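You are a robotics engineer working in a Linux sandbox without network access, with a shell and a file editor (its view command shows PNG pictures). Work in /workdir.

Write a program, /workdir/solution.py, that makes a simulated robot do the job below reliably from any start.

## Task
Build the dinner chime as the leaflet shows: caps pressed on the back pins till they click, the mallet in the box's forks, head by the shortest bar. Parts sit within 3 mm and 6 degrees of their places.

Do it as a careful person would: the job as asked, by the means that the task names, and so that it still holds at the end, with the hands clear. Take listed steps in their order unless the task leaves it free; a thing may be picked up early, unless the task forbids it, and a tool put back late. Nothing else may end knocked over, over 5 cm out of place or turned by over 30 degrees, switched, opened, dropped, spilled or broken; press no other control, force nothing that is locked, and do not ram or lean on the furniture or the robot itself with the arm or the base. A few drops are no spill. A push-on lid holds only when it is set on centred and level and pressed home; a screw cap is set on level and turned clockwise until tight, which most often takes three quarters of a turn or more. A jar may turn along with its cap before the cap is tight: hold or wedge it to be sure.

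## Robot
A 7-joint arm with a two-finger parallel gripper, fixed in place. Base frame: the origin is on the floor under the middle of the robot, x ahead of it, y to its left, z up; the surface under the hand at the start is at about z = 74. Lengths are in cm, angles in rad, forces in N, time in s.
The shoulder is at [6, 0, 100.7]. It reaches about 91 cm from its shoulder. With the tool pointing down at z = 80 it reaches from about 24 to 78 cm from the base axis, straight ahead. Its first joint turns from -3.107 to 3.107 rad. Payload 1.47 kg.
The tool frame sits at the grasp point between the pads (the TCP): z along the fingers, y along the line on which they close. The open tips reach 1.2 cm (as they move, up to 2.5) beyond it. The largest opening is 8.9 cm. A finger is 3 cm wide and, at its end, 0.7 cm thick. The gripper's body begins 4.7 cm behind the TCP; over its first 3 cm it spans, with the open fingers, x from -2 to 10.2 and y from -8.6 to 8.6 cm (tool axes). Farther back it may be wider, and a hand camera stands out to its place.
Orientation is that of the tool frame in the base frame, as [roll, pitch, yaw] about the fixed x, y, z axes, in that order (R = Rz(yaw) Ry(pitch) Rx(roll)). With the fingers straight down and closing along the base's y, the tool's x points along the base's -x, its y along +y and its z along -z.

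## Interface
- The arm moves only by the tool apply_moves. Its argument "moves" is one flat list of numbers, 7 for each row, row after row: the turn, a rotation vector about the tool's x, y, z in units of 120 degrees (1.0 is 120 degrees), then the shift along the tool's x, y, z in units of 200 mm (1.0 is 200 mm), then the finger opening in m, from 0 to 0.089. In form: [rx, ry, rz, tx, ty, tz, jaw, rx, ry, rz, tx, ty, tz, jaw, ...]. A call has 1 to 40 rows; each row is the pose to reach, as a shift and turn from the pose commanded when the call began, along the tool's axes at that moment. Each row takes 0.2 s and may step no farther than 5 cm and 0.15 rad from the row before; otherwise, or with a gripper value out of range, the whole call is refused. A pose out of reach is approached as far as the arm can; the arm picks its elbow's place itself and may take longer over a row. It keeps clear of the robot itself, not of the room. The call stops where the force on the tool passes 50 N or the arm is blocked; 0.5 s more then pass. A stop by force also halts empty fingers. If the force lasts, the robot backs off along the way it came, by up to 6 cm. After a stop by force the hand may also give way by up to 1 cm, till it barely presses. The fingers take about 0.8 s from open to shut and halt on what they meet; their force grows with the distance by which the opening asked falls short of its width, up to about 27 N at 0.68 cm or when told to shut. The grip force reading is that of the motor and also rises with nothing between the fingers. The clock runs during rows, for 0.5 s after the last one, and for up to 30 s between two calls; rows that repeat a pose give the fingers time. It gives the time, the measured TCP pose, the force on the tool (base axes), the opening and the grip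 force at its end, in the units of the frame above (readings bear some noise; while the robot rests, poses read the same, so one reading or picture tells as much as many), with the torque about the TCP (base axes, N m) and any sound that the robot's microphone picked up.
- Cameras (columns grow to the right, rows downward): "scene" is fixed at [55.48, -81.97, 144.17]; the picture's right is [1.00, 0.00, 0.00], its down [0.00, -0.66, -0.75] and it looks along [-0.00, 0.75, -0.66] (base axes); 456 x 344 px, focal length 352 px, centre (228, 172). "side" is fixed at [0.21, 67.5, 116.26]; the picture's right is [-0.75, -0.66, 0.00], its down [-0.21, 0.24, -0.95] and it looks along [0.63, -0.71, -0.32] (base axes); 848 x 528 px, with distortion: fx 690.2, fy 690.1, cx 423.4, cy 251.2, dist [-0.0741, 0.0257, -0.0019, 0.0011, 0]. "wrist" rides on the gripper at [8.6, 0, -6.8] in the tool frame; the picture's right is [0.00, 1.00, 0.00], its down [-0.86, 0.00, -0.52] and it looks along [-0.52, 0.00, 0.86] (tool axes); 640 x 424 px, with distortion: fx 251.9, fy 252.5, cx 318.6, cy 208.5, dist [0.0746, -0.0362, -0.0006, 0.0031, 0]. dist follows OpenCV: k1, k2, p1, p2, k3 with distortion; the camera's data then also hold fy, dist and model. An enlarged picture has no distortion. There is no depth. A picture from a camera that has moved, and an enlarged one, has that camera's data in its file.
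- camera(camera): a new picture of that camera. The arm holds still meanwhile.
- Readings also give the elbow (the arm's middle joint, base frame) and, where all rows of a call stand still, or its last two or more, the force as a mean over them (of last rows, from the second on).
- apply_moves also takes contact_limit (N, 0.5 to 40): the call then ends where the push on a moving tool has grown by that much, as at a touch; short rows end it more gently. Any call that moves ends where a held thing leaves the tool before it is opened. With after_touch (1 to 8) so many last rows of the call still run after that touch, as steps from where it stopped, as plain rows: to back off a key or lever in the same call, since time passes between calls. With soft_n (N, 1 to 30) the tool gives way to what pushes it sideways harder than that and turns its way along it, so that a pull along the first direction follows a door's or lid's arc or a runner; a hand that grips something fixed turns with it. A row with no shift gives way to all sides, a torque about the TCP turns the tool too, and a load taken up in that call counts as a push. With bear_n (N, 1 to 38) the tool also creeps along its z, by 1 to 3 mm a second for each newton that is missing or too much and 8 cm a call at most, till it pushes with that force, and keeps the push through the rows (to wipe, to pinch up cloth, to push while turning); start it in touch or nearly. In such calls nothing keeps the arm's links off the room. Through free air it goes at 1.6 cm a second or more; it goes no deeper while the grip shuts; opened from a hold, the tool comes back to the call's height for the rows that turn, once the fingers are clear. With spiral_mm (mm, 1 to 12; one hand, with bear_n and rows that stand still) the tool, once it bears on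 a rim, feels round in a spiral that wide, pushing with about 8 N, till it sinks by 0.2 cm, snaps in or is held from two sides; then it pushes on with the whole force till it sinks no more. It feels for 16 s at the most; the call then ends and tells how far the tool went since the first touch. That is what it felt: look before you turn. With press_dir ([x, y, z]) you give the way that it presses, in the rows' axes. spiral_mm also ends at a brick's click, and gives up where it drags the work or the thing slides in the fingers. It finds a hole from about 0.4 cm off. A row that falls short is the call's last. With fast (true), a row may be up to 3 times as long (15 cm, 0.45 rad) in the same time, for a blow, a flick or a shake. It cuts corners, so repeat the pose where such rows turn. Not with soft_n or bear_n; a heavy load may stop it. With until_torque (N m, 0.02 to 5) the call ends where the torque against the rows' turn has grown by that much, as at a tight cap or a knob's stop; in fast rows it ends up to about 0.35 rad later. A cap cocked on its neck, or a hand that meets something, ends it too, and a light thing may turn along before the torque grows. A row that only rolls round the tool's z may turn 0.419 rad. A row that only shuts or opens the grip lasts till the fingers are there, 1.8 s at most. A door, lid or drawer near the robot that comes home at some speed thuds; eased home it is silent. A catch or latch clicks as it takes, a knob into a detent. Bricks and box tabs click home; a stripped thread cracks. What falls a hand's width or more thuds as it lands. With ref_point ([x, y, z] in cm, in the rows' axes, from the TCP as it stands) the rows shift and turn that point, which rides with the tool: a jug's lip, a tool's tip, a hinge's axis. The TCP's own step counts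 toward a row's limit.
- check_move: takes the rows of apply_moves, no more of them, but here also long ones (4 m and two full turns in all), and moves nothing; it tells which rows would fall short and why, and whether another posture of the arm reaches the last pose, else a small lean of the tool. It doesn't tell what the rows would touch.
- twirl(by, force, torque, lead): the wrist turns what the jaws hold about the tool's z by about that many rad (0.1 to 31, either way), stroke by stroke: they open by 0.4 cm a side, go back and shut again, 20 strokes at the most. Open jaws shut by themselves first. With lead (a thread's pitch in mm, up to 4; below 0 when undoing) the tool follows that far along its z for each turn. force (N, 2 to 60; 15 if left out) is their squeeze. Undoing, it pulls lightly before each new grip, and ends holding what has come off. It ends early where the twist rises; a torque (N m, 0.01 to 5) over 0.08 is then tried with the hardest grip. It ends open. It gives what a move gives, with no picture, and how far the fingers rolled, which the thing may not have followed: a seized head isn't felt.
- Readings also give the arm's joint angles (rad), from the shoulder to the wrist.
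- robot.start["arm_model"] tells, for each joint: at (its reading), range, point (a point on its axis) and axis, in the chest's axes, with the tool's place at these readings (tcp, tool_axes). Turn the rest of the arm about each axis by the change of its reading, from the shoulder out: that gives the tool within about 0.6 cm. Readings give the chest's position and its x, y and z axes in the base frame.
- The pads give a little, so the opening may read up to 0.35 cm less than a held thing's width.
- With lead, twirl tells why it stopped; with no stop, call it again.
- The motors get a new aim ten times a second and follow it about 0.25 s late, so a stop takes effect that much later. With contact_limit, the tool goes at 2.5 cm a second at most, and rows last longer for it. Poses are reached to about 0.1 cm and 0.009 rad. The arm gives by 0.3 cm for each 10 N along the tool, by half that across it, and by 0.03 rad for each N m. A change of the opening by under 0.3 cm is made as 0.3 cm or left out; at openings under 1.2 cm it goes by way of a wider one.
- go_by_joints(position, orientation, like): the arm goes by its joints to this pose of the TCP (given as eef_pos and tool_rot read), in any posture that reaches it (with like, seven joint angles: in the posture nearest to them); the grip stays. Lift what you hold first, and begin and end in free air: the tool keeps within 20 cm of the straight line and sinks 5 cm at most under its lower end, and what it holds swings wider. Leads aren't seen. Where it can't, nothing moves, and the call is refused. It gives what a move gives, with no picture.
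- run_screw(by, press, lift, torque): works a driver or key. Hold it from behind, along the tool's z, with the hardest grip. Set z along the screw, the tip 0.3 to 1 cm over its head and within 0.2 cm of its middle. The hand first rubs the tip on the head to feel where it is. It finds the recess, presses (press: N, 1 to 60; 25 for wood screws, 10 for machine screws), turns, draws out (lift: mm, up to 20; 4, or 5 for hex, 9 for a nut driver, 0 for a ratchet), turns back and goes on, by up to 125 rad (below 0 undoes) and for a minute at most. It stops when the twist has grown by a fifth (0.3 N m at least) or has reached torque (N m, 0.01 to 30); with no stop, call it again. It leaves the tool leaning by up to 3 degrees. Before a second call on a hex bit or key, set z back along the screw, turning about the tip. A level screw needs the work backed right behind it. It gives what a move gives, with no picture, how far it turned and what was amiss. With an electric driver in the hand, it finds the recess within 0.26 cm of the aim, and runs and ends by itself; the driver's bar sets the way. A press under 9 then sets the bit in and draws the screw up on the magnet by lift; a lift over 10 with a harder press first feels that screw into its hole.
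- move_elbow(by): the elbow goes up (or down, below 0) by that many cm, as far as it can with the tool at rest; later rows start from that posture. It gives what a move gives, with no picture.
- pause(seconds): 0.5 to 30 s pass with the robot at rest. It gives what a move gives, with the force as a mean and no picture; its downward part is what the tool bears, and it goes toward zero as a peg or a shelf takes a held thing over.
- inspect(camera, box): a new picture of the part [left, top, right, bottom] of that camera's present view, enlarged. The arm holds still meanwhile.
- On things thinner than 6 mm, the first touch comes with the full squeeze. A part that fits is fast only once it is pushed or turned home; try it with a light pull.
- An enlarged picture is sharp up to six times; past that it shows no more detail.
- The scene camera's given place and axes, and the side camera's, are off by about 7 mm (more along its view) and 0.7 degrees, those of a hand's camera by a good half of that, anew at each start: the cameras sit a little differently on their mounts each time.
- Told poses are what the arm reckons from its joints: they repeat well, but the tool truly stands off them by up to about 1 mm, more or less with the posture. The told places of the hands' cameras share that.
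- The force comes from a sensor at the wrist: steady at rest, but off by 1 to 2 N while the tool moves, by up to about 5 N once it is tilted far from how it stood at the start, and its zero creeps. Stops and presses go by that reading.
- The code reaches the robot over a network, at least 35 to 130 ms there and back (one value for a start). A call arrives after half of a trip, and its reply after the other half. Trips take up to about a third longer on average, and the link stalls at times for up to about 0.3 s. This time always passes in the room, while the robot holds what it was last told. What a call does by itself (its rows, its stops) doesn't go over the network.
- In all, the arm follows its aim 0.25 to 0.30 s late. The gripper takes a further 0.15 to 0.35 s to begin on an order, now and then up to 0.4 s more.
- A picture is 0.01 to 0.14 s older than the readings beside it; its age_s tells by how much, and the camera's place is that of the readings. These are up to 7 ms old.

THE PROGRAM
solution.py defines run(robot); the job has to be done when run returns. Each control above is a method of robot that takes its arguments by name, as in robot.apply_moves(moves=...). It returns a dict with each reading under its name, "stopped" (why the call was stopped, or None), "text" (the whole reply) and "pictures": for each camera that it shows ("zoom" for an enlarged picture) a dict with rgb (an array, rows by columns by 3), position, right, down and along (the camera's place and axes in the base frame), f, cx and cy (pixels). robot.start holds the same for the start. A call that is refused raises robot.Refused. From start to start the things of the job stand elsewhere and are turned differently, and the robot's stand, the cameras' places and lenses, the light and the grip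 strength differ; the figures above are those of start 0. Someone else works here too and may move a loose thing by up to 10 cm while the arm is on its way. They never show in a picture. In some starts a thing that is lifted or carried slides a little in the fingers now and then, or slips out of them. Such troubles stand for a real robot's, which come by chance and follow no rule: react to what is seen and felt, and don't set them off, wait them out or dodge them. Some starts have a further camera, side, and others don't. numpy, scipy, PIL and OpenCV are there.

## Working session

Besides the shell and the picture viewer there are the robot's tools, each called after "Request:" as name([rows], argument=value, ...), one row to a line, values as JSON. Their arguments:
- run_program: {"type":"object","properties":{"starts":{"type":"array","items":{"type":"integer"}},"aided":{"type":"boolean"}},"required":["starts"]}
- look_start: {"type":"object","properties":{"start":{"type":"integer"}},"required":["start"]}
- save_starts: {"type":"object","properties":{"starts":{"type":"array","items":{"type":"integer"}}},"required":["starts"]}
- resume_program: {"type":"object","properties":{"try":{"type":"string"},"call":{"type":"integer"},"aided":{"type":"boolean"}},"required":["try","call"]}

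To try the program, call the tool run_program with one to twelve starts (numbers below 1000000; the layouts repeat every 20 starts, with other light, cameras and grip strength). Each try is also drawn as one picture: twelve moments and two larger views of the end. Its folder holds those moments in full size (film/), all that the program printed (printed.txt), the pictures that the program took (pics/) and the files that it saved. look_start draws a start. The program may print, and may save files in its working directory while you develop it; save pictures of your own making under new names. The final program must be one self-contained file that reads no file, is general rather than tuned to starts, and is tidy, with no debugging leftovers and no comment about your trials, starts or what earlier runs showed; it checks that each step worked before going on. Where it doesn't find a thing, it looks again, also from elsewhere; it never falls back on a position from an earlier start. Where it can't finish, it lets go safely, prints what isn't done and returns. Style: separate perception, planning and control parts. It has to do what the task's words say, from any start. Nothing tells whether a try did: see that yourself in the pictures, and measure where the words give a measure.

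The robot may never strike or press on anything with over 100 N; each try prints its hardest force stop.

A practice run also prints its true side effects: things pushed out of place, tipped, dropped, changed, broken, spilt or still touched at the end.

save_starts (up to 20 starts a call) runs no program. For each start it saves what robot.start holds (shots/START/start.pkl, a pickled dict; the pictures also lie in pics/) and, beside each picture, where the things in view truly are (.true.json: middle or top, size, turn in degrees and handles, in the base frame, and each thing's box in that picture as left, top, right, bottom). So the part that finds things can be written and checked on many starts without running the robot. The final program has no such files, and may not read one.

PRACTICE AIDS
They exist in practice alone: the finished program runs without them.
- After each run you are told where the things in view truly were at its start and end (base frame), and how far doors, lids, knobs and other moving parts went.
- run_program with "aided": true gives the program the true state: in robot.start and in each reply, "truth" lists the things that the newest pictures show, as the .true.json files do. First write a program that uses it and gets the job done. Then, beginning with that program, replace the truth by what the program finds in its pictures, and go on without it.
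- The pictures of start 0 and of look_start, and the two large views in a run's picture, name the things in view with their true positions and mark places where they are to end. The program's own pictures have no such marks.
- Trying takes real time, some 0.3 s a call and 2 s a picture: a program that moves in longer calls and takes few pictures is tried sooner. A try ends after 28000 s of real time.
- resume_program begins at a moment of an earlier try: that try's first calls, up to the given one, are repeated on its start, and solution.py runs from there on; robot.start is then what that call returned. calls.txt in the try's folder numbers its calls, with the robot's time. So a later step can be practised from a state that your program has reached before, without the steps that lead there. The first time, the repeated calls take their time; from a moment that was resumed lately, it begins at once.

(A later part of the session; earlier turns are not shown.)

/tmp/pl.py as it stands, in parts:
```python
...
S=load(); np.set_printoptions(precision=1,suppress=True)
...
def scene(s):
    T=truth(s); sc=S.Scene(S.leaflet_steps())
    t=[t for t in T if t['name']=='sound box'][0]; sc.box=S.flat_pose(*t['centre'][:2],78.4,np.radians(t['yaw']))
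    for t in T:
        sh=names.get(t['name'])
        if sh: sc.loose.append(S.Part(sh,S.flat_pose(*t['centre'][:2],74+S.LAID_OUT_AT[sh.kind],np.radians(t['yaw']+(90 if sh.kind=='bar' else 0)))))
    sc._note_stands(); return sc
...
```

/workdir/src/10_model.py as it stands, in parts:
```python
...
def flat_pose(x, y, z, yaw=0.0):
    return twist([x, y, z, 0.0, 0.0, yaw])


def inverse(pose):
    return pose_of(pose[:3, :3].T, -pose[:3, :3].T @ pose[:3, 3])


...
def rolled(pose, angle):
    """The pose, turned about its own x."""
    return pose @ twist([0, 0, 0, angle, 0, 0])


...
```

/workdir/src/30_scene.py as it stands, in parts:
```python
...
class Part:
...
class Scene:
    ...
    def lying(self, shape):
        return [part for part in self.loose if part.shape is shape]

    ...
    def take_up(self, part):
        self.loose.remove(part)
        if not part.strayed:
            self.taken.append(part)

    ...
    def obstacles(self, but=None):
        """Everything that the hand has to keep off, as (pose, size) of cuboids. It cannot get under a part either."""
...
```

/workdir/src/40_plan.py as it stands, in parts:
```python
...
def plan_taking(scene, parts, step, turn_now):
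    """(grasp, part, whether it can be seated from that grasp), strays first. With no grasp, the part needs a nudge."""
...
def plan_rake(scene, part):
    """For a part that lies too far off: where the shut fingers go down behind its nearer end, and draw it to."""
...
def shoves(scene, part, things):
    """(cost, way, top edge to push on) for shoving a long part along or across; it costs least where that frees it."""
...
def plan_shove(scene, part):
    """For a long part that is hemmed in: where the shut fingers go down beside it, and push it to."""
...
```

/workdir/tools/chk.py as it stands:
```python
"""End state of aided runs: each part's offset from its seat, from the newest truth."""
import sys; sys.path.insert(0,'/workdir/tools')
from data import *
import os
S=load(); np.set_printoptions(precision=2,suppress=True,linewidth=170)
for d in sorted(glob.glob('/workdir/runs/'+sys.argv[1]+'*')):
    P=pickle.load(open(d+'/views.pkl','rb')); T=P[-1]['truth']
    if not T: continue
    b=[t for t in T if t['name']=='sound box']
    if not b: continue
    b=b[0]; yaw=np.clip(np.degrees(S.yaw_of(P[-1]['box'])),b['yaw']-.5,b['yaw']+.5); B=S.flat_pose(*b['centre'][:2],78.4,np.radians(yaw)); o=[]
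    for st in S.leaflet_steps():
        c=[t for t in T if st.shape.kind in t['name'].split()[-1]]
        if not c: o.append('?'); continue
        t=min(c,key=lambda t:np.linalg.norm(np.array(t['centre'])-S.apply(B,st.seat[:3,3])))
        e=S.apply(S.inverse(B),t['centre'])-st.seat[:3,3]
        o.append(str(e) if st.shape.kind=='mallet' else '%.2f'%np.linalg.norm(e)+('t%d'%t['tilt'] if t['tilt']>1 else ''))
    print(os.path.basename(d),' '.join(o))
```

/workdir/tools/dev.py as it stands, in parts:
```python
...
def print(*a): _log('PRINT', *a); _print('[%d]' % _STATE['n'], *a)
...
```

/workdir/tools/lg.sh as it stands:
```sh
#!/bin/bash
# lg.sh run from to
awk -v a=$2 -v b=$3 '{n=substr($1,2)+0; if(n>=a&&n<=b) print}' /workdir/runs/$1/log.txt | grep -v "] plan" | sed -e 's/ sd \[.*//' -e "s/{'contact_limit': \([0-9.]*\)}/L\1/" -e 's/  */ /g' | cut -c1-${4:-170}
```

Request:
run_program(starts=[123,125,128,131,133,139], aided=true)

```text
start 123: the program ran to its end; ended at 587 s after 386 calls; force stops 0; side effects: none; picture: runs/025_start123/film.png
truly, at the start (base frame, cm): sound box middle [64.6, -6.6, 77.5], turned 17.0 degrees; cushion strip middle [37.3, -19.3, 74.5], turned -110.0 degrees; cushion strip middle [55.9, -31.5, 74.5], turned 5.0 degrees; longest chime bar middle [54.1, 22.2, 75.7], turned -101.0 degrees; long chime bar middle [56.3, 33.1, 75.7], turned -101.0 degrees; short chime bar middle [53.0, 16.7, 75.7], turned -101.0 degrees; shortest chime bar middle [55.2, 27.6, 75.7], turned -101.0 degrees; mallet middle [58.8, -44.9, 76.5], turned -7.0 degrees; pin cap middle [49.6, -37.3, 74.8], turned -81.0 degrees; pin cap middle [57.2, -39.4, 74.8], turned -90.0 degrees; pin cap middle [69.5, -31.0, 74.8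], turned -20.0 degrees; pin cap middle [57.1, -26.4, 74.8], turned -168.0 degrees; bar rest middle [54.7, 24.9, 74.7], turned -101.0 degrees
truly, at the end (base frame, cm): sound box middle [56.9, -1.9, 77.5], turned 22.0 degrees; cushion strip middle [58.0, -4.6, 78.9], turned 28.0 degrees; cushion strip middle [54.7, 3.6, 78.9], turned 16.0 degrees; longest chime bar middle [48.5, -3.6, 79.7], turned -157.0 degrees; long chime bar middle [53.7, -1.5, 79.7], turned -158.0 degrees; short chime bar middle [58.8, 0.6, 79.7], turned -158.0 degrees; shortest chime bar middle [64.0, 2.7, 79.7], turned -158.0 degrees; mallet middle [61.0, -12.0, 80.3], turned 22.0 degrees; pin cap middle [51.9, 2.8, 81.0], turned -39.0 degrees; pin cap middle [46.5, 1.2, 81.0], turned 155.0 degrees; pin cap middle [57.3, 4.4, 81.0], turned 14.0 degrees; pin cap middle [62.7, 6.0, 81.0], turned 131.0 degrees; bar rest middle [54.7, 24.9, 74.7], turned -101.0 degrees
[53] front cushion strip: a strip slipped out of the fingers
[171] cap of the longest bar: a cap slipped out of the fingers
[298] cap of the shortest bar: a cap slipped out of the fingers
[353] mallet: a mallet slipped out of the fingers
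[386] The dinner chime is built.
t 587 calls 386 done 11

start 125: the program ran to its end; ended at 851 s after 558 calls; force stops 0; side effects: none; picture: runs/025_start125/film.png
truly, at the start (base frame, cm): sound box middle [66.9, -9.3, 77.5], turned 3.0 degrees; cushion strip middle [40.1, -21.2, 74.5], turned 111.0 degrees; cushion strip middle [74.6, -26.9, 74.5], turned 0.0 degrees; longest chime bar middle [52.2, 18.1, 75.7], turned -104.0 degrees; long chime bar middle [55.0, 29.0, 75.7], turned -104.0 degrees; short chime bar middle [50.9, 12.7, 75.7], turned -104.0 degrees; shortest chime bar middle [53.6, 23.5, 75.7], turned -104.0 degrees; mallet middle [53.8, -43.6, 76.5], turned 7.0 degrees; pin cap middle [59.1, -31.2, 74.8], turned -69.0 degrees; pin cap middle [54.0, -36.1, 74.8], turned -66.0 degrees; pin cap middle [59.5, -38.3, 74.8], turned -87.0 degrees; pin cap middle [73.9, -39.8, 74.8], turned -107.0 degrees; bar rest middle [52.9, 20.8, 74.7], turned -104.0 degrees
truly, at the end (base frame, cm): sound box middle [67.0, -9.3, 77.5], turned 3.0 degrees; cushion strip middle [72.6, -11.4, 78.9], turned -172.0 degrees; cushion strip middle [72.0, -22.6, 74.9], turned 3.0 degrees; longest chime bar middle [58.5, -8.2, 78.7], turned -177.0 degrees; long chime bar middle [55.0, 29.0, 75.7], turned -104.0 degrees; short chime bar middle [50.9, 12.7, 75.7], turned -104.0 degrees; shortest chime bar middle [53.6, 23.5, 75.7], turned -104.0 degrees; mallet middle [53.8, -43.6, 76.5], turned 7.0 degrees; pin cap middle [59.1, -31.2, 74.8], turned -69.0 degrees; pin cap middle [54.0, -36.1, 74.8], turned -66.0 degrees; pin cap middle [59.5, -38.3, 74.8], turned -87.0 degrees; pin cap middle [73.9, -39.8, 74.8], turned -107.0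 degrees; bar rest middle [52.9, 20.8, 74.7], turned -104.0 degrees; leaflet middle [93.4, -2.3, 87.3], turned -89.0 degrees; mallet holder middle [53.5, -43.7, 75.6], turned 7.0 degrees
[48] front cushion strip: a strip slipped out of the fingers
[180] front cushion strip: the part could not be taken
[294] front cushion strip: the part could not be taken
[558] Not done (the longest bar could not be seated): longest bar, long bar, short bar, shortest bar, cap of the longest bar, cap of the long bar, cap of the short bar, cap of the shortest bar, mallet
t 851 calls 558 done 2

start 128: the program ran to its end; ended at 653 s after 453 calls; force stops 0; side effects: none; picture: runs/025_start128/film.png
truly, at the start (base frame, cm): sound box middle [52.1, -45.2, 77.5], turned -118.0 degrees; cushion strip middle [41.9, -67.3, 74.5], turned -43.0 degrees; cushion strip middle [20.1, -35.7, 74.5], turned 120.0 degrees; longest chime bar middle [65.9, -17.7, 75.7], turned -115.0 degrees; long chime bar middle [70.7, -7.6, 75.7], turned -115.0 degrees; short chime bar middle [63.5, -22.8, 75.7], turned -115.0 degrees; shortest chime bar middle [68.3, -12.7, 75.7], turned -115.0 degrees; mallet middle [22.0, -64.3, 76.5], turned -38.0 degrees; pin cap middle [32.2, -52.8, 74.8], turned -145.0 degrees; pin cap middle [25.4, -53.8, 74.8], turned -132.0 degrees; pin cap middle [29.5, -63.3, 74.8], turned -135.0 degrees; pin cap middle [34.1, -65.7, 74.8], turned -137.0 degrees; bar rest middle [67.1, -15.2, 74.7], turned -115.0 degrees
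truly, at the end (base frame, cm): sound box middle [52.1, -45.2, 77.5], turned -118.0 degrees; cushion strip middle [49.5, -43.8, 78.9], turned -112.0 degrees; cushion strip middle [57.2, -48.0, 78.9], turned -124.0 degrees; longest chime bar middle [57.4, -38.5, 79.7], turned -118.0 degrees; long chime bar middle [54.6, -43.4, 79.7], turned -118.0 degrees; short chime bar middle [52.1, -48.3, 79.7], turned -118.0 degrees; shortest chime bar middle [49.5, -53.3, 79.7], turned -118.0 degrees; mallet middle [42.4, -40.1, 80.3], turned -118.0 degrees; pin cap middle [52.6, -55.0, 81.0], turned -98.0 degrees; pin cap middle [55.7, -50.3, 81.0], turned -102.0 degrees; pin cap middle [58.8, -45.6, 81.0], turned -99.0 degrees; pin cap middle [62.0, -40.9, 81.0], turned 149.0 degrees; leaflet middle [74.5, -63.7, 87.3], turned -133.0 degrees; bar rest middle [67.1, -15.2, 74.7], turned -115.0 degrees; mallet holder middle [21.8, -64.1, 75.6], turned -38.0 degrees
[49] front cushion strip: a strip slipped out of the fingers
[165] cap of the longest bar: a cap slipped out of the fingers
[339] cap of the shortest bar: a cap slipped out of the fingers
[420] mallet: a mallet slipped out of the fingers
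[453] The dinner chime is built.
t 653 calls 453 done 11

start 131: the program ran to its end; ended at 669 s after 445 calls; force stops 0; side effects: none; picture: runs/025_start131/film.png
truly, at the start (base frame, cm): sound box middle [59.9, -6.3, 77.5], turned -169.0 degrees; cushion strip middle [60.9, -25.3, 74.5], turned -5.0 degrees; cushion strip middle [70.0, -31.7, 74.5], turned -2.0 degrees; longest chime bar middle [52.9, 22.1, 75.7], turned -78.0 degrees; long chime bar middle [50.6, 33.1, 75.7], turned -78.0 degrees; short chime bar middle [54.1, 16.6, 75.7], turned -78.0 degrees; shortest chime bar middle [51.7, 27.6, 75.7], turned -78.0 degrees; mallet middle [50.6, -45.2, 76.5], turned 3.0 degrees; pin cap middle [43.7, -29.0, 74.8], turned 43.0 degrees; pin cap middle [55.4, -32.8, 74.8], turned -57.0 degrees; pin cap middle [58.2, -38.0, 74.8], turned -91.0 degrees; pin cap middle [76.0, -38.3, 74.8], turned -104.0 degrees; bar rest middle [52.3, 24.8, 74.7], turned -78.0 degrees
truly, at the end (base frame, cm): sound box middle [59.9, -6.3, 77.5], turned -169.0 degrees; cushion strip middle [60.9, -12.1, 78.9], turned 5.0 degrees; cushion strip middle [59.3, -3.5, 78.9], turned 16.0 degrees; longest chime bar middle [68.4, -6.3, 79.7], turned -170.0 degrees; long chime bar middle [62.9, -7.3, 79.7], turned -170.0 degrees; short chime bar middle [57.5, -8.3, 79.7], turned -169.0 degrees; shortest chime bar middle [52.0, -9.3, 79.7], turned -169.0 degrees; mallet middle [57.8, 4.4, 80.3], turned -169.0 degrees; pin cap middle [63.8, -11.8, 81.0], turned 73.0 degrees; pin cap middle [69.4, -11.4, 81.0], turned -37.0 degrees; pin cap middle [52.5, -12.8, 81.0], turned -98.0 degrees; pin cap middle [58.2, -12.3, 81.0], turned -117.0 degrees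; leaflet middle [88.2, 2.5, 87.3], turned -99.0 degrees; bar rest middle [52.3, 24.8, 74.7], turned -78.0 degrees
[65] front cushion strip: a strip slipped out of the fingers
[185] cap of the longest bar: a cap slipped out of the fingers
[328] cap of the shortest bar: a cap slipped out of the fingers
[411] mallet: a mallet slipped out of the fingers
[445] The dinner chime is built.
t 669 calls 445 done 11

start 133: the program ran to its end; ended at 572 s after 387 calls; force stops 0; side effects: none; picture: runs/025_start133/film.png
truly, at the start (base frame, cm): sound box middle [68.0, -5.6, 77.5], turned -84.0 degrees; cushion strip middle [57.7, -26.6, 74.5], turned -6.0 degrees; cushion strip middle [59.0, -31.8, 74.5], turned 178.0 degrees; longest chime bar middle [61.2, 22.2, 75.7], turned -83.0 degrees; long chime bar middle [59.8, 33.3, 75.7], turned -83.0 degrees; short chime bar middle [61.8, 16.6, 75.7], turned -83.0 degrees; shortest chime bar middle [60.5, 27.7, 75.7], turned -83.0 degrees; mallet middle [59.8, -42.5, 76.5], turned -2.0 degrees; pin cap middle [42.5, -36.3, 74.8], turned -80.0 degrees; pin cap middle [53.5, -37.3, 74.8], turned -51.0 degrees; pin cap middle [77.8, -32.8, 74.8], turned -114.0 degrees; pin cap middle [85.6, -32.0, 74.8], turned 58.0 degrees; bar rest middle [60.8, 24.9, 74.7], turned -83.0 degrees
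truly, at the end (base frame, cm): sound box middle [68.0, -5.6, 77.5], turned -84.0 degrees; cushion strip middle [65.1, -5.9, 78.9], turned -79.0 degrees; cushion strip middle [74.0, -5.0, 78.9], turned -90.0 degrees; longest chime bar middle [68.7, 2.9, 79.7], turned -85.0 degrees; long chime bar middle [69.3, -2.7, 79.7], turned -84.0 degrees; short chime bar middle [69.9, -8.2, 79.7], turned -84.0 degrees; shortest chime bar middle [70.4, -13.8, 79.7], turned -84.0 degrees; mallet middle [57.2, -6.8, 80.3], turned -84.0 degrees; pin cap middle [73.9, 3.4, 81.0], turned -47.0 degrees; pin cap middle [73.9, -2.2, 81.0], turned -9.0 degrees; pin cap middle [73.9, -7.8, 81.0], turned -101.0 degrees; pin cap middle [73.9, -13.5, 81.0], turned 58.0 degrees; leaflet middle [93.1, -0.6, 87.3], turned -91.0 degrees; bar rest middle [60.8, 24.9, 74.7], turned -83.0 degrees; mallet holder middle [59.5, -42.4, 75.6], turned -1.0 degrees
[49] front cushion strip: a strip slipped out of the fingers
[204] cap of the longest bar: a cap slipped out of the fingers
[307] cap of the shortest bar: a cap slipped out of the fingers
[357] mallet: a mallet slipped out of the fingers
[387] The dinner chime is built.
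t 572 calls 387 done 11

start 139: the program ran to its end; ended at 586 s after 387 calls; force stops 0; side effects: none; picture: runs/025_start139/film.png
truly, at the start (base frame, cm): sound box middle [50.8, -42.8, 77.5], turned -137.0 degrees; cushion strip middle [36.7, -61.2, 74.5], turned 136.0 degrees; cushion strip middle [31.9, -63.2, 74.5], turned -42.0 degrees; longest chime bar middle [64.6, -19.3, 75.7], turned -159.0 degrees; long chime bar middle [75.1, -15.4, 75.7], turned -159.0 degrees; short chime bar middle [59.4, -21.3, 75.7], turned -159.0 degrees; shortest chime bar middle [69.9, -17.4, 75.7], turned -159.0 degrees; mallet middle [27.5, -75.2, 76.5], turned -40.0 degrees; pin cap middle [8.9, -58.2, 74.8], turned 170.0 degrees; pin cap middle [20.9, -63.3, 74.8], turned 71.0 degrees; pin cap middle [30.5, -69.4, 74.8], turned -100.0 degrees; pin cap middle [35.5, -73.7, 74.8], turned -155.0 degrees; mallet holder middle [27.3, -75.0, 75.6], turned -40.0 degrees
truly, at the end (base frame, cm): sound box middle [50.8, -42.8, 77.5], turned -137.0 degrees; cushion strip middle [48.8, -40.7, 78.9], turned -131.0 degrees; cushion strip middle [54.9, -47.1, 78.9], turned 38.0 degrees; longest chime bar middle [58.0, -38.1, 79.7], turned -137.0 degrees; long chime bar middle [53.8, -41.9, 79.7], turned -137.0 degrees; short chime bar middle [49.8, -45.8, 79.7], turned -137.0 degrees; shortest chime bar middle [45.8, -49.6, 79.7], turned -137.0 degrees; mallet middle [43.3, -34.8, 80.3], turned -137.0 degrees; pin cap middle [52.6, -48.8, 81.0], turned -147.0 degrees; pin cap middle [61.5, -42.0, 81.0], turned 18.0 degrees; pin cap middle [57.1, -45.4, 81.0], turned -73.0 degrees; pin cap middle [48.2, -52.3, 81.0], turned -130.0 degrees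; bar rest middle [67.3, -18.3, 74.7], turned -159.0 degrees; leaflet middle [71.8, -68.5, 87.3], turned -134.0 degrees
[48] front cushion strip: a strip slipped out of the fingers
[145] cap of the longest bar: a cap slipped out of the fingers
[273] cap of the shortest bar: a cap slipped out of the fingers
[354] mallet: a mallet slipped out of the fingers
[387] The dinner chime is built.
t 586 calls 387 done 11
```

```bash
cd /workdir && python tools/chk.py 025; python tools/story.py 025_start125 20 330 | cut -c1-170 | head -120
```

```text
025_start123 0.02 0.01 0.07 0.07 0.15 0.14 0.09 0.09 0.09 0.09 [-0.01  0.02 -0.02]
025_start125 9.94 5.51 1.00 5.72 11.28 16.86 28.90 29.02 30.21 32.35 [-14.93 -22.68  -3.82]
025_start128 0.15 0.05 0.08 0.13 0.08 0.04 0.03 0.08 0.09 0.10 [-0.04 -0.04 -0.02]
025_start131 0.12 0.08t180 0.12 0.06 0.07 0.09 0.07 0.06 0.07 0.14 [ 0.01  0.02 -0.02]
025_start133 0.12 0.01t180 0.09 0.11 0.12 0.02 0.10 0.05 0.01 0.09 [ 0.03  0.05 -0.02]
025_start139 0.04 0.02 0.07 0.10 0.02 0.10 0.06 0.02 0.04 0.04 [-0.06 -0.05 -0.02]
seat27 T! confirm36 
37 ===== front cushion strip table_z 74.03 P(c1.2 l15 t21) take37 seat45 
46 FORCED DROP 0 
48 PRINT front cushion strip: a strip slipped out of the fingers 
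48 ===== front cushion strip table_z 74.03 ex 
60 fit(59.29 -3.03 79.08 t2 s0.00) T[66.7 -3.4 78.9] t0 y177.0 ex 
78 fit(72.06 -22.57 75.12 t90 s0.74) T[72.0 -22.6 74.9] t90 y3.0 nudge78 ex 
90 fit(72.12 -22.54 75.17 t90 s0.73) T[72.0 -22.6 74.9] t90 y3.0 nudge90 ex 
102 fit(72.08 -22.54 75.15 t90 s0.74) T[72.0 -22.6 74.9] t90 y3.0 nudge102 ex 
114 fit(72.08 -22.54 75.15 t90 s0.76) T[72.0 -22.6 74.9] t90 y3.0 nudge114 ex 
126 fit(72.12 -22.52 75.14 t90 s0.76) T[72.0 -22.6 74.9] t90 y3.0 nudge126 ex 
138 fit(72.07 -22.54 75.11 t90 s0.70) T[72.0 -22.6 74.9] t90 y3.0 nudge138 ex 
150 fit(72.09 -22.54 75.14 t90 s0.74) T[72.0 -22.6 74.9] t90 y3.0 nudge150 ex 
162 fit(59.33 -2.99 79.06 t3 s0.00) T[66.7 -3.4 78.9] t0 y177.0 
168 fit(72.01 -22.56 75.09 t90 s0.70) T[72.0 -22.6 74.9] t90 y3.0 nudge168 ex 
180 fit(72.09 -22.50 75.10 t90 s0.75) T[72.0 -22.6 74.9] t90 y3.0 nudge180 
180 PRINT front cushion strip: the part could not be taken 
180 ===== front cushion strip table_z 74.03 ex 
192 fit(72.07 -22.52 75.14 t90 s0.75) T[72.0 -22.6 74.9] t90 y3.0 nudge192 ex 
204 fit(72.08 -22.54 75.11 t90 s0.72) T[72.0 -22.6 74.9] t90 y3.0 nudge204 ex 
216 fit(72.07 -22.55 75.13 t90 s0.71) T[72.0 -22.6 74.9] t90 y3.0 nudge216 ex 
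228 fit(60.11 -3.05 79.02 t2 s0.00) T[66.7 -3.4 78.9] t0 y177.0 
234 fit(72.02 -22.53 75.04 t90 s0.69) T[72.0 -22.6 74.9] t90 y3.0 nudge234 ex 
246 fit(72.08 -22.53 75.11 t90 s0.72) T[72.0 -22.6 74.9] t90 y3.0 nudge246 ex 
258 fit(72.06 -22.53 75.08 t90 s0.73) T[72.0 -22.6 74.9] t90 y3.0 nudge258 ex 
270 fit(72.04 -22.53 75.08 t90 s0.70) T[72.0 -22.6 74.9] t90 y3.0 nudge270 ex 
282 fit(72.09 -22.51 75.07 t90 s0.76) T[72.0 -22.6 74.9] t90 y3.0 nudge282 ex 
294 fit(72.10 -22.53 75.07 t90 s0.76) T[72.0 -22.6 74.9] t90 y3.0 nudge294 
294 PRINT front cushion strip: the part could not be taken 
294 ===== front cushion strip table_z 74.03 ex 
306 fit(72.03 -22.54 75.06 t90 s0.75) T[72.0 -22.6 74.9] t90 y3.0 nudge306 ex 
318 fit(72.10 -22.52 75.01 t90 s0.74) T[72.0 -22.6 74.9] t90 y3.0 nudge318 ex 
330 fit(58.35 -2.96 79.02 t0 s0.50) T[66.7 -3.4 78.9] t0 y177.0 P(c0.0 l-0 t0) take330
```

View /workdir/runs/025_start125/film.png

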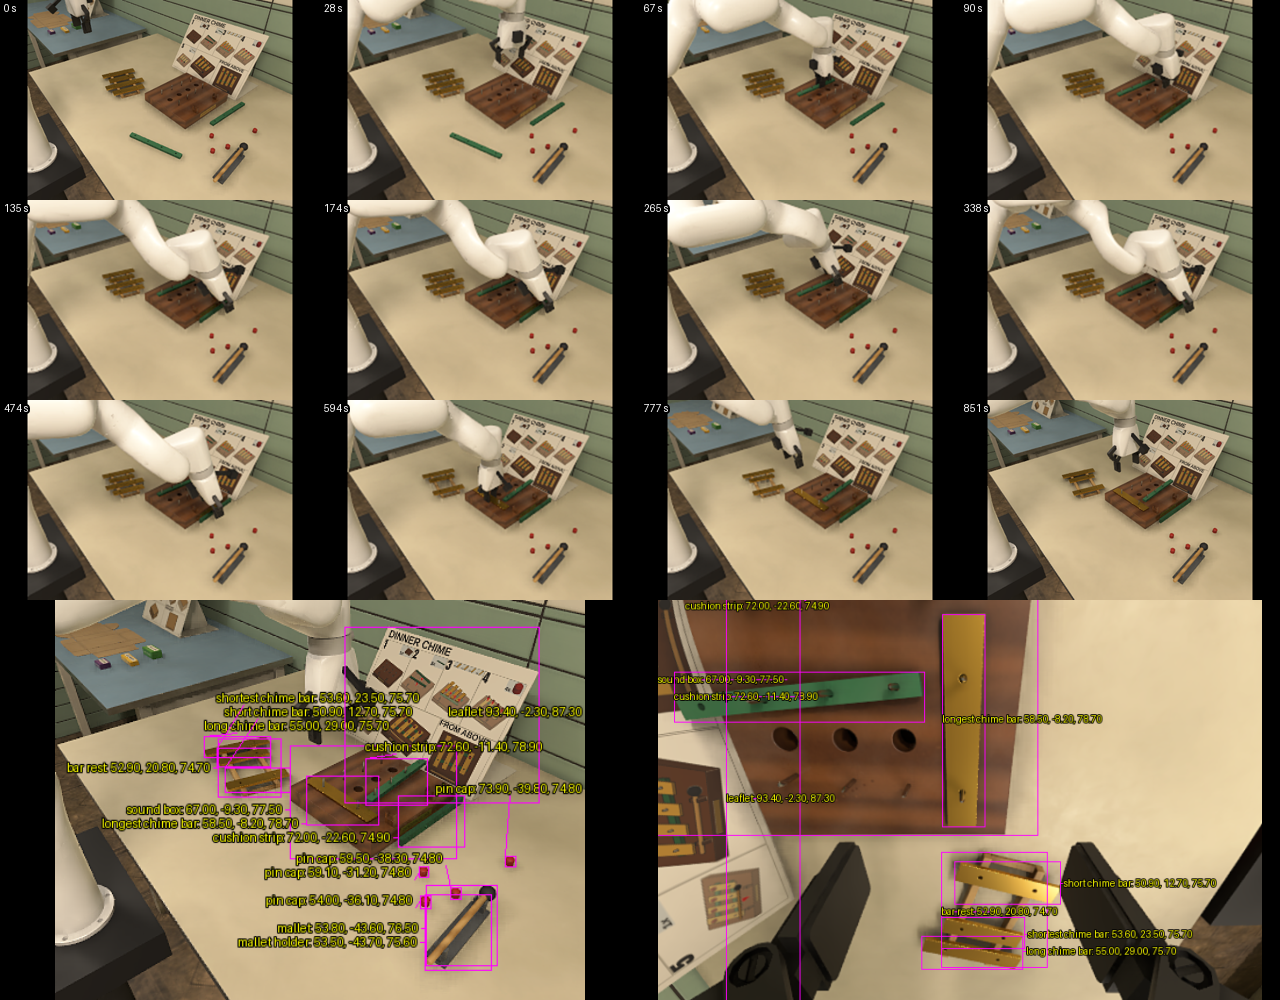

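```bash
cd /workdir && tools/lg.sh 025_start125 77 82 170; python tools/story.py 025_start125 330 380 | cut -c1-200; cat > /tmp/t1.py <<'EOF'
import sys; sys.path.insert(0,'/tmp')
from pl import *
np.set_printoptions(precision=2,suppress=True)
sc=scene(5); st=sc.wanted[0]
for p in sc.lying(S.STRIP): sc.take_up(p)
sc.done.append(st); st=sc.wanted[1]
part=S.Part(S.STRIP,S.rolled(S.flat_pose(72.06,-22.57,74.87,np.radians(3)),np.pi/2-0.01),strayed=True); sc.loose.append(part)
print((S.inverse(sc.box)@part.pose)[:3,3])
print(S.plan_taking(sc,[part],st,0.)[0])
for c,w,e in S.shoves(sc,part,sc.obstacles(but=part)): print('%.1f'%c,w,e)
print(S.plan_shove(sc,part), S.plan_rake(sc,part))
EOF
python /tmp/t1.py
```

```text
[77 126s] apply 6 [60.47, -29.8, 89.2] F [-0.1, 0.0, -0.1] o 8.88 g 0.1 J -0.2 2.0 0.3 0.4 -0.4 e126 
[78 126s] lumps [(array([ 66.18, -23.11, 76.01]), 129), (array([ 78.55, -22.47, 75.93]), 112)]
[78 126s] anyhow (72.06 -22.57 75.12|90.0 -0.0 3.4) tilt 90 sup 0.74 seen 0.82 err 0.48
[78 126s] TRUE cushion strip [72.0, -22.6, 74.9] tilt 90 yaw 3.0
[78 126s] -- nudge
[78 126s] -- examine strip [ 72.06 -22.57 74.91]
[79 135s] apply 3 [64.02, -29.35, 87.8] F [0.1, -0.4, 0.1] o 8.88 g 0.0 J -0.1 1.9 0.3 0.4 -0.4 e125 
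[81 137s] apply 6 [57.2, -17.48, 88.14] F [0.3, -0.5, -0.1] o 8.88 g 0.1 J -0.2 2.3 0.1 0.3 -0.1 e129 

330 fit(58.35 -2.96 79.02 t0 s0.50) T[66.7 -3.4 78.9] t0 y177.0 P(c0.0 l-0 t0) take330 seat338 T! confirm347 
348 ===== longest bar table_z 74.03 P(c0.1 l-0 t-35) take348 seat356 confirm365 
370 ===== longest bar table_z 74.03 ex
[  4.46 -13.52  -3.53]
None
1.8 [-11.98  -0.63  -0.  ] [ 82.55 -22.02  75.75]
16.2 [-7.99 -0.42 -0.  ] [ 82.55 -22.02  75.75]
15.6 [-3.99 -0.21 -0.  ] [ 82.55 -22.02  75.75]
15.6 [3.99 0.21 0.  ] [ 61.57 -23.12  75.75]
16.2 [7.99 0.42 0.  ] [ 61.57 -23.12  75.75]
16.8 [11.98  0.63  0.  ] [ 61.57 -23.12  75.75]
0.8 [ 0.26 -4.99 -0.  ] [ 72.03 -22.06  75.75]
0.5 [ 0.17 -3.2  -0.  ] [ 72.03 -22.06  75.75]
2.7 [ 0.09 -1.8  -0.  ] [ 72.03 -22.06  75.75]
32.7 [-0.09  1.8   0.  ] [ 72.09 -23.08  75.75]
32.9 [-0.17  3.2   0.  ] [ 72.09 -23.08  75.75]
33.2 [-0.26  4.99  0.  ] [ 72.09 -23.08  75.75]
None None
```

```bash
cd /workdir && wc -l src/*.py && cat build.sh && cat src/10_model.py src/15_kit.py
```

```text
   114 src/10_model.py
   136 src/15_kit.py
   285 src/20_view.py
   190 src/25_detect.py
   162 src/27_stray.py
   220 src/30_scene.py
   503 src/40_plan.py
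   164 src/50_arm.py
   420 src/60_job.py
    54 src/probe_base.py
  2248 total
#!/bin/bash
# build.sh [final | "6,7,8" [seed]]   (steps at which the dev build lets the part fall once)
cd /workdir; cat src/[0-9]*.py > solution.py
[ "$1" = final ] || { cat tools/dev.py; echo "_DROP = [$1]; _SEED = ${2:-0}"; } >> solution.py
python -c "import solution" && wc -l solution.py
python -m pyflakes solution.py 2>/dev/null | head
"""Build the dinner chime: strips on the pin rows, bars on the pins, caps on the back pins, mallet in the forks.

Parts of this file: geometry, the kit's shapes, perception, planning, control, and the job itself.
Lengths are in cm and angles in rad; poses are 4 x 4 matrices in the base frame.
"""
import math
from collections import Counter
from contextlib import suppress
from copy import copy
from dataclasses import dataclass, field, replace
from itertools import combinations, product

import cv2
import numpy as np
from scipy import ndimage
from scipy.spatial.transform import Rotation

rad = math.radians

# ---------------------------------------------------------------------------------------------------------------------
# Geometry
# ---------------------------------------------------------------------------------------------------------------------

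UP = np.array([0.0, 0.0, 1.0])


def wrap(angle):
    return (angle + math.pi) % (2 * math.pi) - math.pi


def pose_of(rotation, position):
    pose = np.eye(4)
    pose[:3, :3] = rotation
    pose[:3, 3] = position
    return pose


def twist(six):
    """The pose made of a shift (first three) and a rotation vector (last three)."""
    return pose_of(cv2.Rodrigues(np.array(six[3:], float))[0], six[:3])


def flat_pose(x, y, z, yaw=0.0):
    return twist([x, y, z, 0.0, 0.0, yaw])


def inverse(pose):
    return pose_of(pose[:3, :3].T, -pose[:3, :3].T @ pose[:3, 3])


def apply(pose, points):
    return np.asarray(points, float) @ pose[:3, :3].T + pose[:3, 3]


def shifted(pose, shift):
    return pose_of(pose[:3, :3], pose[:3, 3] + shift)


def turned(pose, angle):
    """The pose, turned about its own z."""
    return pose @ twist([0, 0, 0, 0, 0, angle])


def rolled(pose, angle):
    """The pose, turned about its own x."""
    return pose @ twist([0, 0, 0, angle, 0, 0])


def yaw_of(pose):
    return math.atan2(pose[1, 0], pose[0, 0])


def tilt_of(pose):
    return math.acos(np.clip(pose[2, 2], -1, 1))


def turn_between(a, b):
    return Rotation.from_matrix(a[:3, :3].T @ b[:3, :3]).as_rotvec()


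def angle_between(a, b):
    return float(np.linalg.norm(turn_between(a, b)))


def is_near(a, b, distance, angle):
    return np.linalg.norm(a[:3, 3] - b[:3, 3]) <= distance and angle_between(a, b) <= angle


def unit(vector):
    return vector / max(np.linalg.norm(vector), 1e-9)


def lowest(points):
    return points[:, 2].min()


def gap_xy(a, b):
    return math.hypot(a[0, 3] - b[0, 3], a[1, 3] - b[1, 3])


def cuboid(size, centre=(0, 0, 0)):
    signs = np.array([[x, y, z] for x in (-1, 1) for y in (-1, 1) for z in (-1, 1)])
    return signs * np.array(size) / 2 + centre


def ring(radius, centre=(0, 0, 0), count=20):
    angles = np.arange(count) * 2 * math.pi / count
    return np.column_stack([radius * np.cos(angles), radius * np.sin(angles), np.zeros(count)]) + centre


def ball(radius, centre):
    return np.vstack([ring(radius * math.cos(a), np.add(centre, UP * radius * math.sin(a)), 24)
                      for a in np.linspace(-1.45, 1.45, 13)])


# ---------------------------------------------------------------------------------------------------------------------
# The kit and the hand
# ---------------------------------------------------------------------------------------------------------------------

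TABLE_Z = 74.0
BOX_SIZE = (27.0, 25.0, 4.0)
BOX_HEIGHT = 4.4
PIN_HEIGHT = 2.7
BAR_LENGTHS = (19.0, 17.0, 15.0, 13.0)
BAR_XS = (-8.4, -2.8, 2.8, 8.4)
BAR_ROW_Y = 1.5
BAR_HOLE_SHARE = 0.276
SOUND_HOLE_RADIUS, PIN_HOLE_RADIUS = 1.1, 0.3
RACK_HEIGHT = 1.4
MALLET_SEAT = (0.03, -10.92, 1.92)
FORK_XS = (-6.47, 6.03)
HEAD_X, HEAD_RADIUS, SHAFT_END = 8.6, 1.35, 7.3
CAP_PROFILE = ((0.8, -0.8), (0.8, 0.5), (0.6, 0.8))


@dataclass(eq=False)
class Piece:
    """A convex body (or a flat patch) of one shade, whose outline is searched for in pictures."""
    points: np.ndarray
    shade: str
    spacing: float
    top_only: bool = False
    layer: int = 0          # hides the pieces of its own layer and of those under it
    hollow: bool = False    # its shade lies round it


@dataclass(eq=False)
class Shape:
    """A kind of thing. Parts have their origin in the middle and x along their length."""
    kind: str
    size: tuple
    pieces: list
    holes: tuple = ()
    play: float = 0.0       # how far its pieces may be off their places


def cylinder_along_x(radius, start, end):
    return np.vstack([ring(radius, (0, 0, x), 16)[:, [2, 0, 1]] for x in (start, end)])


BOX = Shape("box", BOX_SIZE,
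            [Piece(cuboid(BOX_SIZE, (0, 0, -BOX_SIZE[2] / 2)), "wood", 0.5, top_only=True, layer=-1)]
            + [Piece(ring(SOUND_HOLE_RADIUS, (x, BAR_ROW_Y, 0), 24), "hole", 0.3) for x in BAR_XS])
STRIP = Shape("strip", (21.0, 1.75, 1.0), [Piece(cuboid((21.0, 1.75, 1.0)), "green", 0.25)], (-8.44, -2.81, 2.81, 8.44))
BARS = [Shape("bar", (length, 3.2, 0.6), [Piece(cuboid((length, 3.2, 0.6)), "brass", 0.25)],
              (-BAR_HOLE_SHARE * length, BAR_HOLE_SHARE * length)) for length in BAR_LENGTHS]
CAP = Shape("cap", (1.6, 1.6, 1.6),
            [Piece(np.vstack([ring(radius, (0, 0, z)) for radius, z in CAP_PROFILE]), "maroon", 0.12)])
MALLET = Shape("mallet", (19.7, 1.1, 1.1),
               [Piece(cylinder_along_x(0.55, -9.8, SHAFT_END), "tan", 0.3),
                Piece(ball(HEAD_RADIUS, (HEAD_X, 0, 0)), "dark", 0.15)])


def pin_xy(column, back):
    """Where a pin stands on the box. The box's origin is the middle of its top, with y toward the back."""
    return BAR_XS[column], BAR_ROW_Y + (1 if back else -1) * BAR_HOLE_SHARE * BAR_LENGTHS[column]


@dataclass(eq=False)
class Step:
    """One part of the leaflet's build, with its seat in the box's frame."""
    name: str
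    shape: Shape
    seat: np.ndarray
    entry: float            # how far over its seat the part first meets a pin or fork


def leaflet_steps():
    steps = []
    for back, name in ((True, "back"), (False, "front")):
        (x0, y0), (x1, y1) = pin_xy(0, back), pin_xy(3, back)
        seat = flat_pose((x0 + x1) / 2, (y0 + y1) / 2, 0.5, math.atan2(y1 - y0, x1 - x0))
        steps.append(Step(f"{name} cushion strip", STRIP, seat, PIN_HEIGHT))
    names = ("longest", "long", "short", "shortest")
    for name, bar, x in zip(names, BARS, BAR_XS):
        steps.append(Step(f"{name} bar", bar, flat_pose(x, BAR_ROW_Y, 1.3, math.pi / 2), PIN_HEIGHT - 1.0))
    for column, name in enumerate(names):
        steps.append(Step(f"cap of the {name} bar", CAP, flat_pose(*pin_xy(column, True), 2.6), PIN_HEIGHT - 1.8))
    return steps + [Step("mallet", MALLET, flat_pose(*MALLET_SEAT), 1.25)]


def assembly(steps):
    """The box with the parts of these steps on it, as one shape."""
    layers = {"strip": 1, "bar": 2, "cap": 3, "mallet": 3}
    parts = [Piece(apply(step.seat, piece.points), piece.shade, 3 * piece.spacing, layer=layers[step.shape.kind])
             for step in steps for piece in step.shape.pieces]
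    return Shape("box", BOX_SIZE, BOX.pieces + parts, play=0.12)


def close_up(shape):
    """A part as it shows from near by, with the rims of its holes."""
    rims = [Piece(ring(PIN_HOLE_RADIUS, (x, 0, shape.size[2] / 2)), shape.pieces[0].shade, 0.15, layer=1, hollow=True)
            for x in shape.holes]
    return replace(shape, pieces=shape.pieces + rims, play=0.025)


def likenesses(shape):
    """The turns about its upright axis that leave a part as it was."""
    count = {"cap": 24, "mallet": 1}.get(shape.kind, 2)
    return [flat_pose(0, 0, 0, 2 * math.pi * k / count) for k in range(count)]


def spine_of(shape, pose, share=1.0):
    """Points along a part's middle line."""
    return apply(pose, np.linspace(-share / 2, share / 2, 9)[:, None] * [shape.size[0], 0, 0])


def on_edge(shape, pose):
    return bool(shape.holes) and abs(pose[2, 1]) > math.sin(rad(45))


def envelope(shape, pose, margin=0.25):
    """Convex bodies that hold a part with some margin."""
    bounds = [(piece.points.min(axis=0), piece.points.max(axis=0)) for piece in shape.pieces]
    return [apply(pose, cuboid(high - low + 2 * margin, (high + low) / 2)) for low, high in bounds]


def tip_length(opening):
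    """How far the finger tips reach beyond the TCP."""
    return float(np.interp(opening, [0.0, 1.8, 3.0, 4.2, 6.0, 8.9], [2.46, 2.54, 2.5, 2.4, 2.13, 1.25]))


def finger_hulls(opening):
    """Convex bodies, in the tool frame, that hold all that the hand camera sees of the two fingers."""
    tip, inner = tip_length(opening), opening / 2
    pad = [(inner - 0.1, tip + 0.1), (inner + 0.95, tip + 0.1), (inner - 0.1, tip - 6.5), (inner + 1.6, tip - 4.5)]
    links = [(inner + 0.1, tip - 4.2), (inner + 2.0, tip - 4.0), (inner - 0.2, tip - 7.5), (7.5, -5.5), (0.0, -6.0)]
    return [np.array([[x, side * y, z] for x in (-half_width, half_width) for y, z in profile])
            for side in (-1, 1) for profile, half_width in ((pad, 1.75), (links, 2.0))]
```

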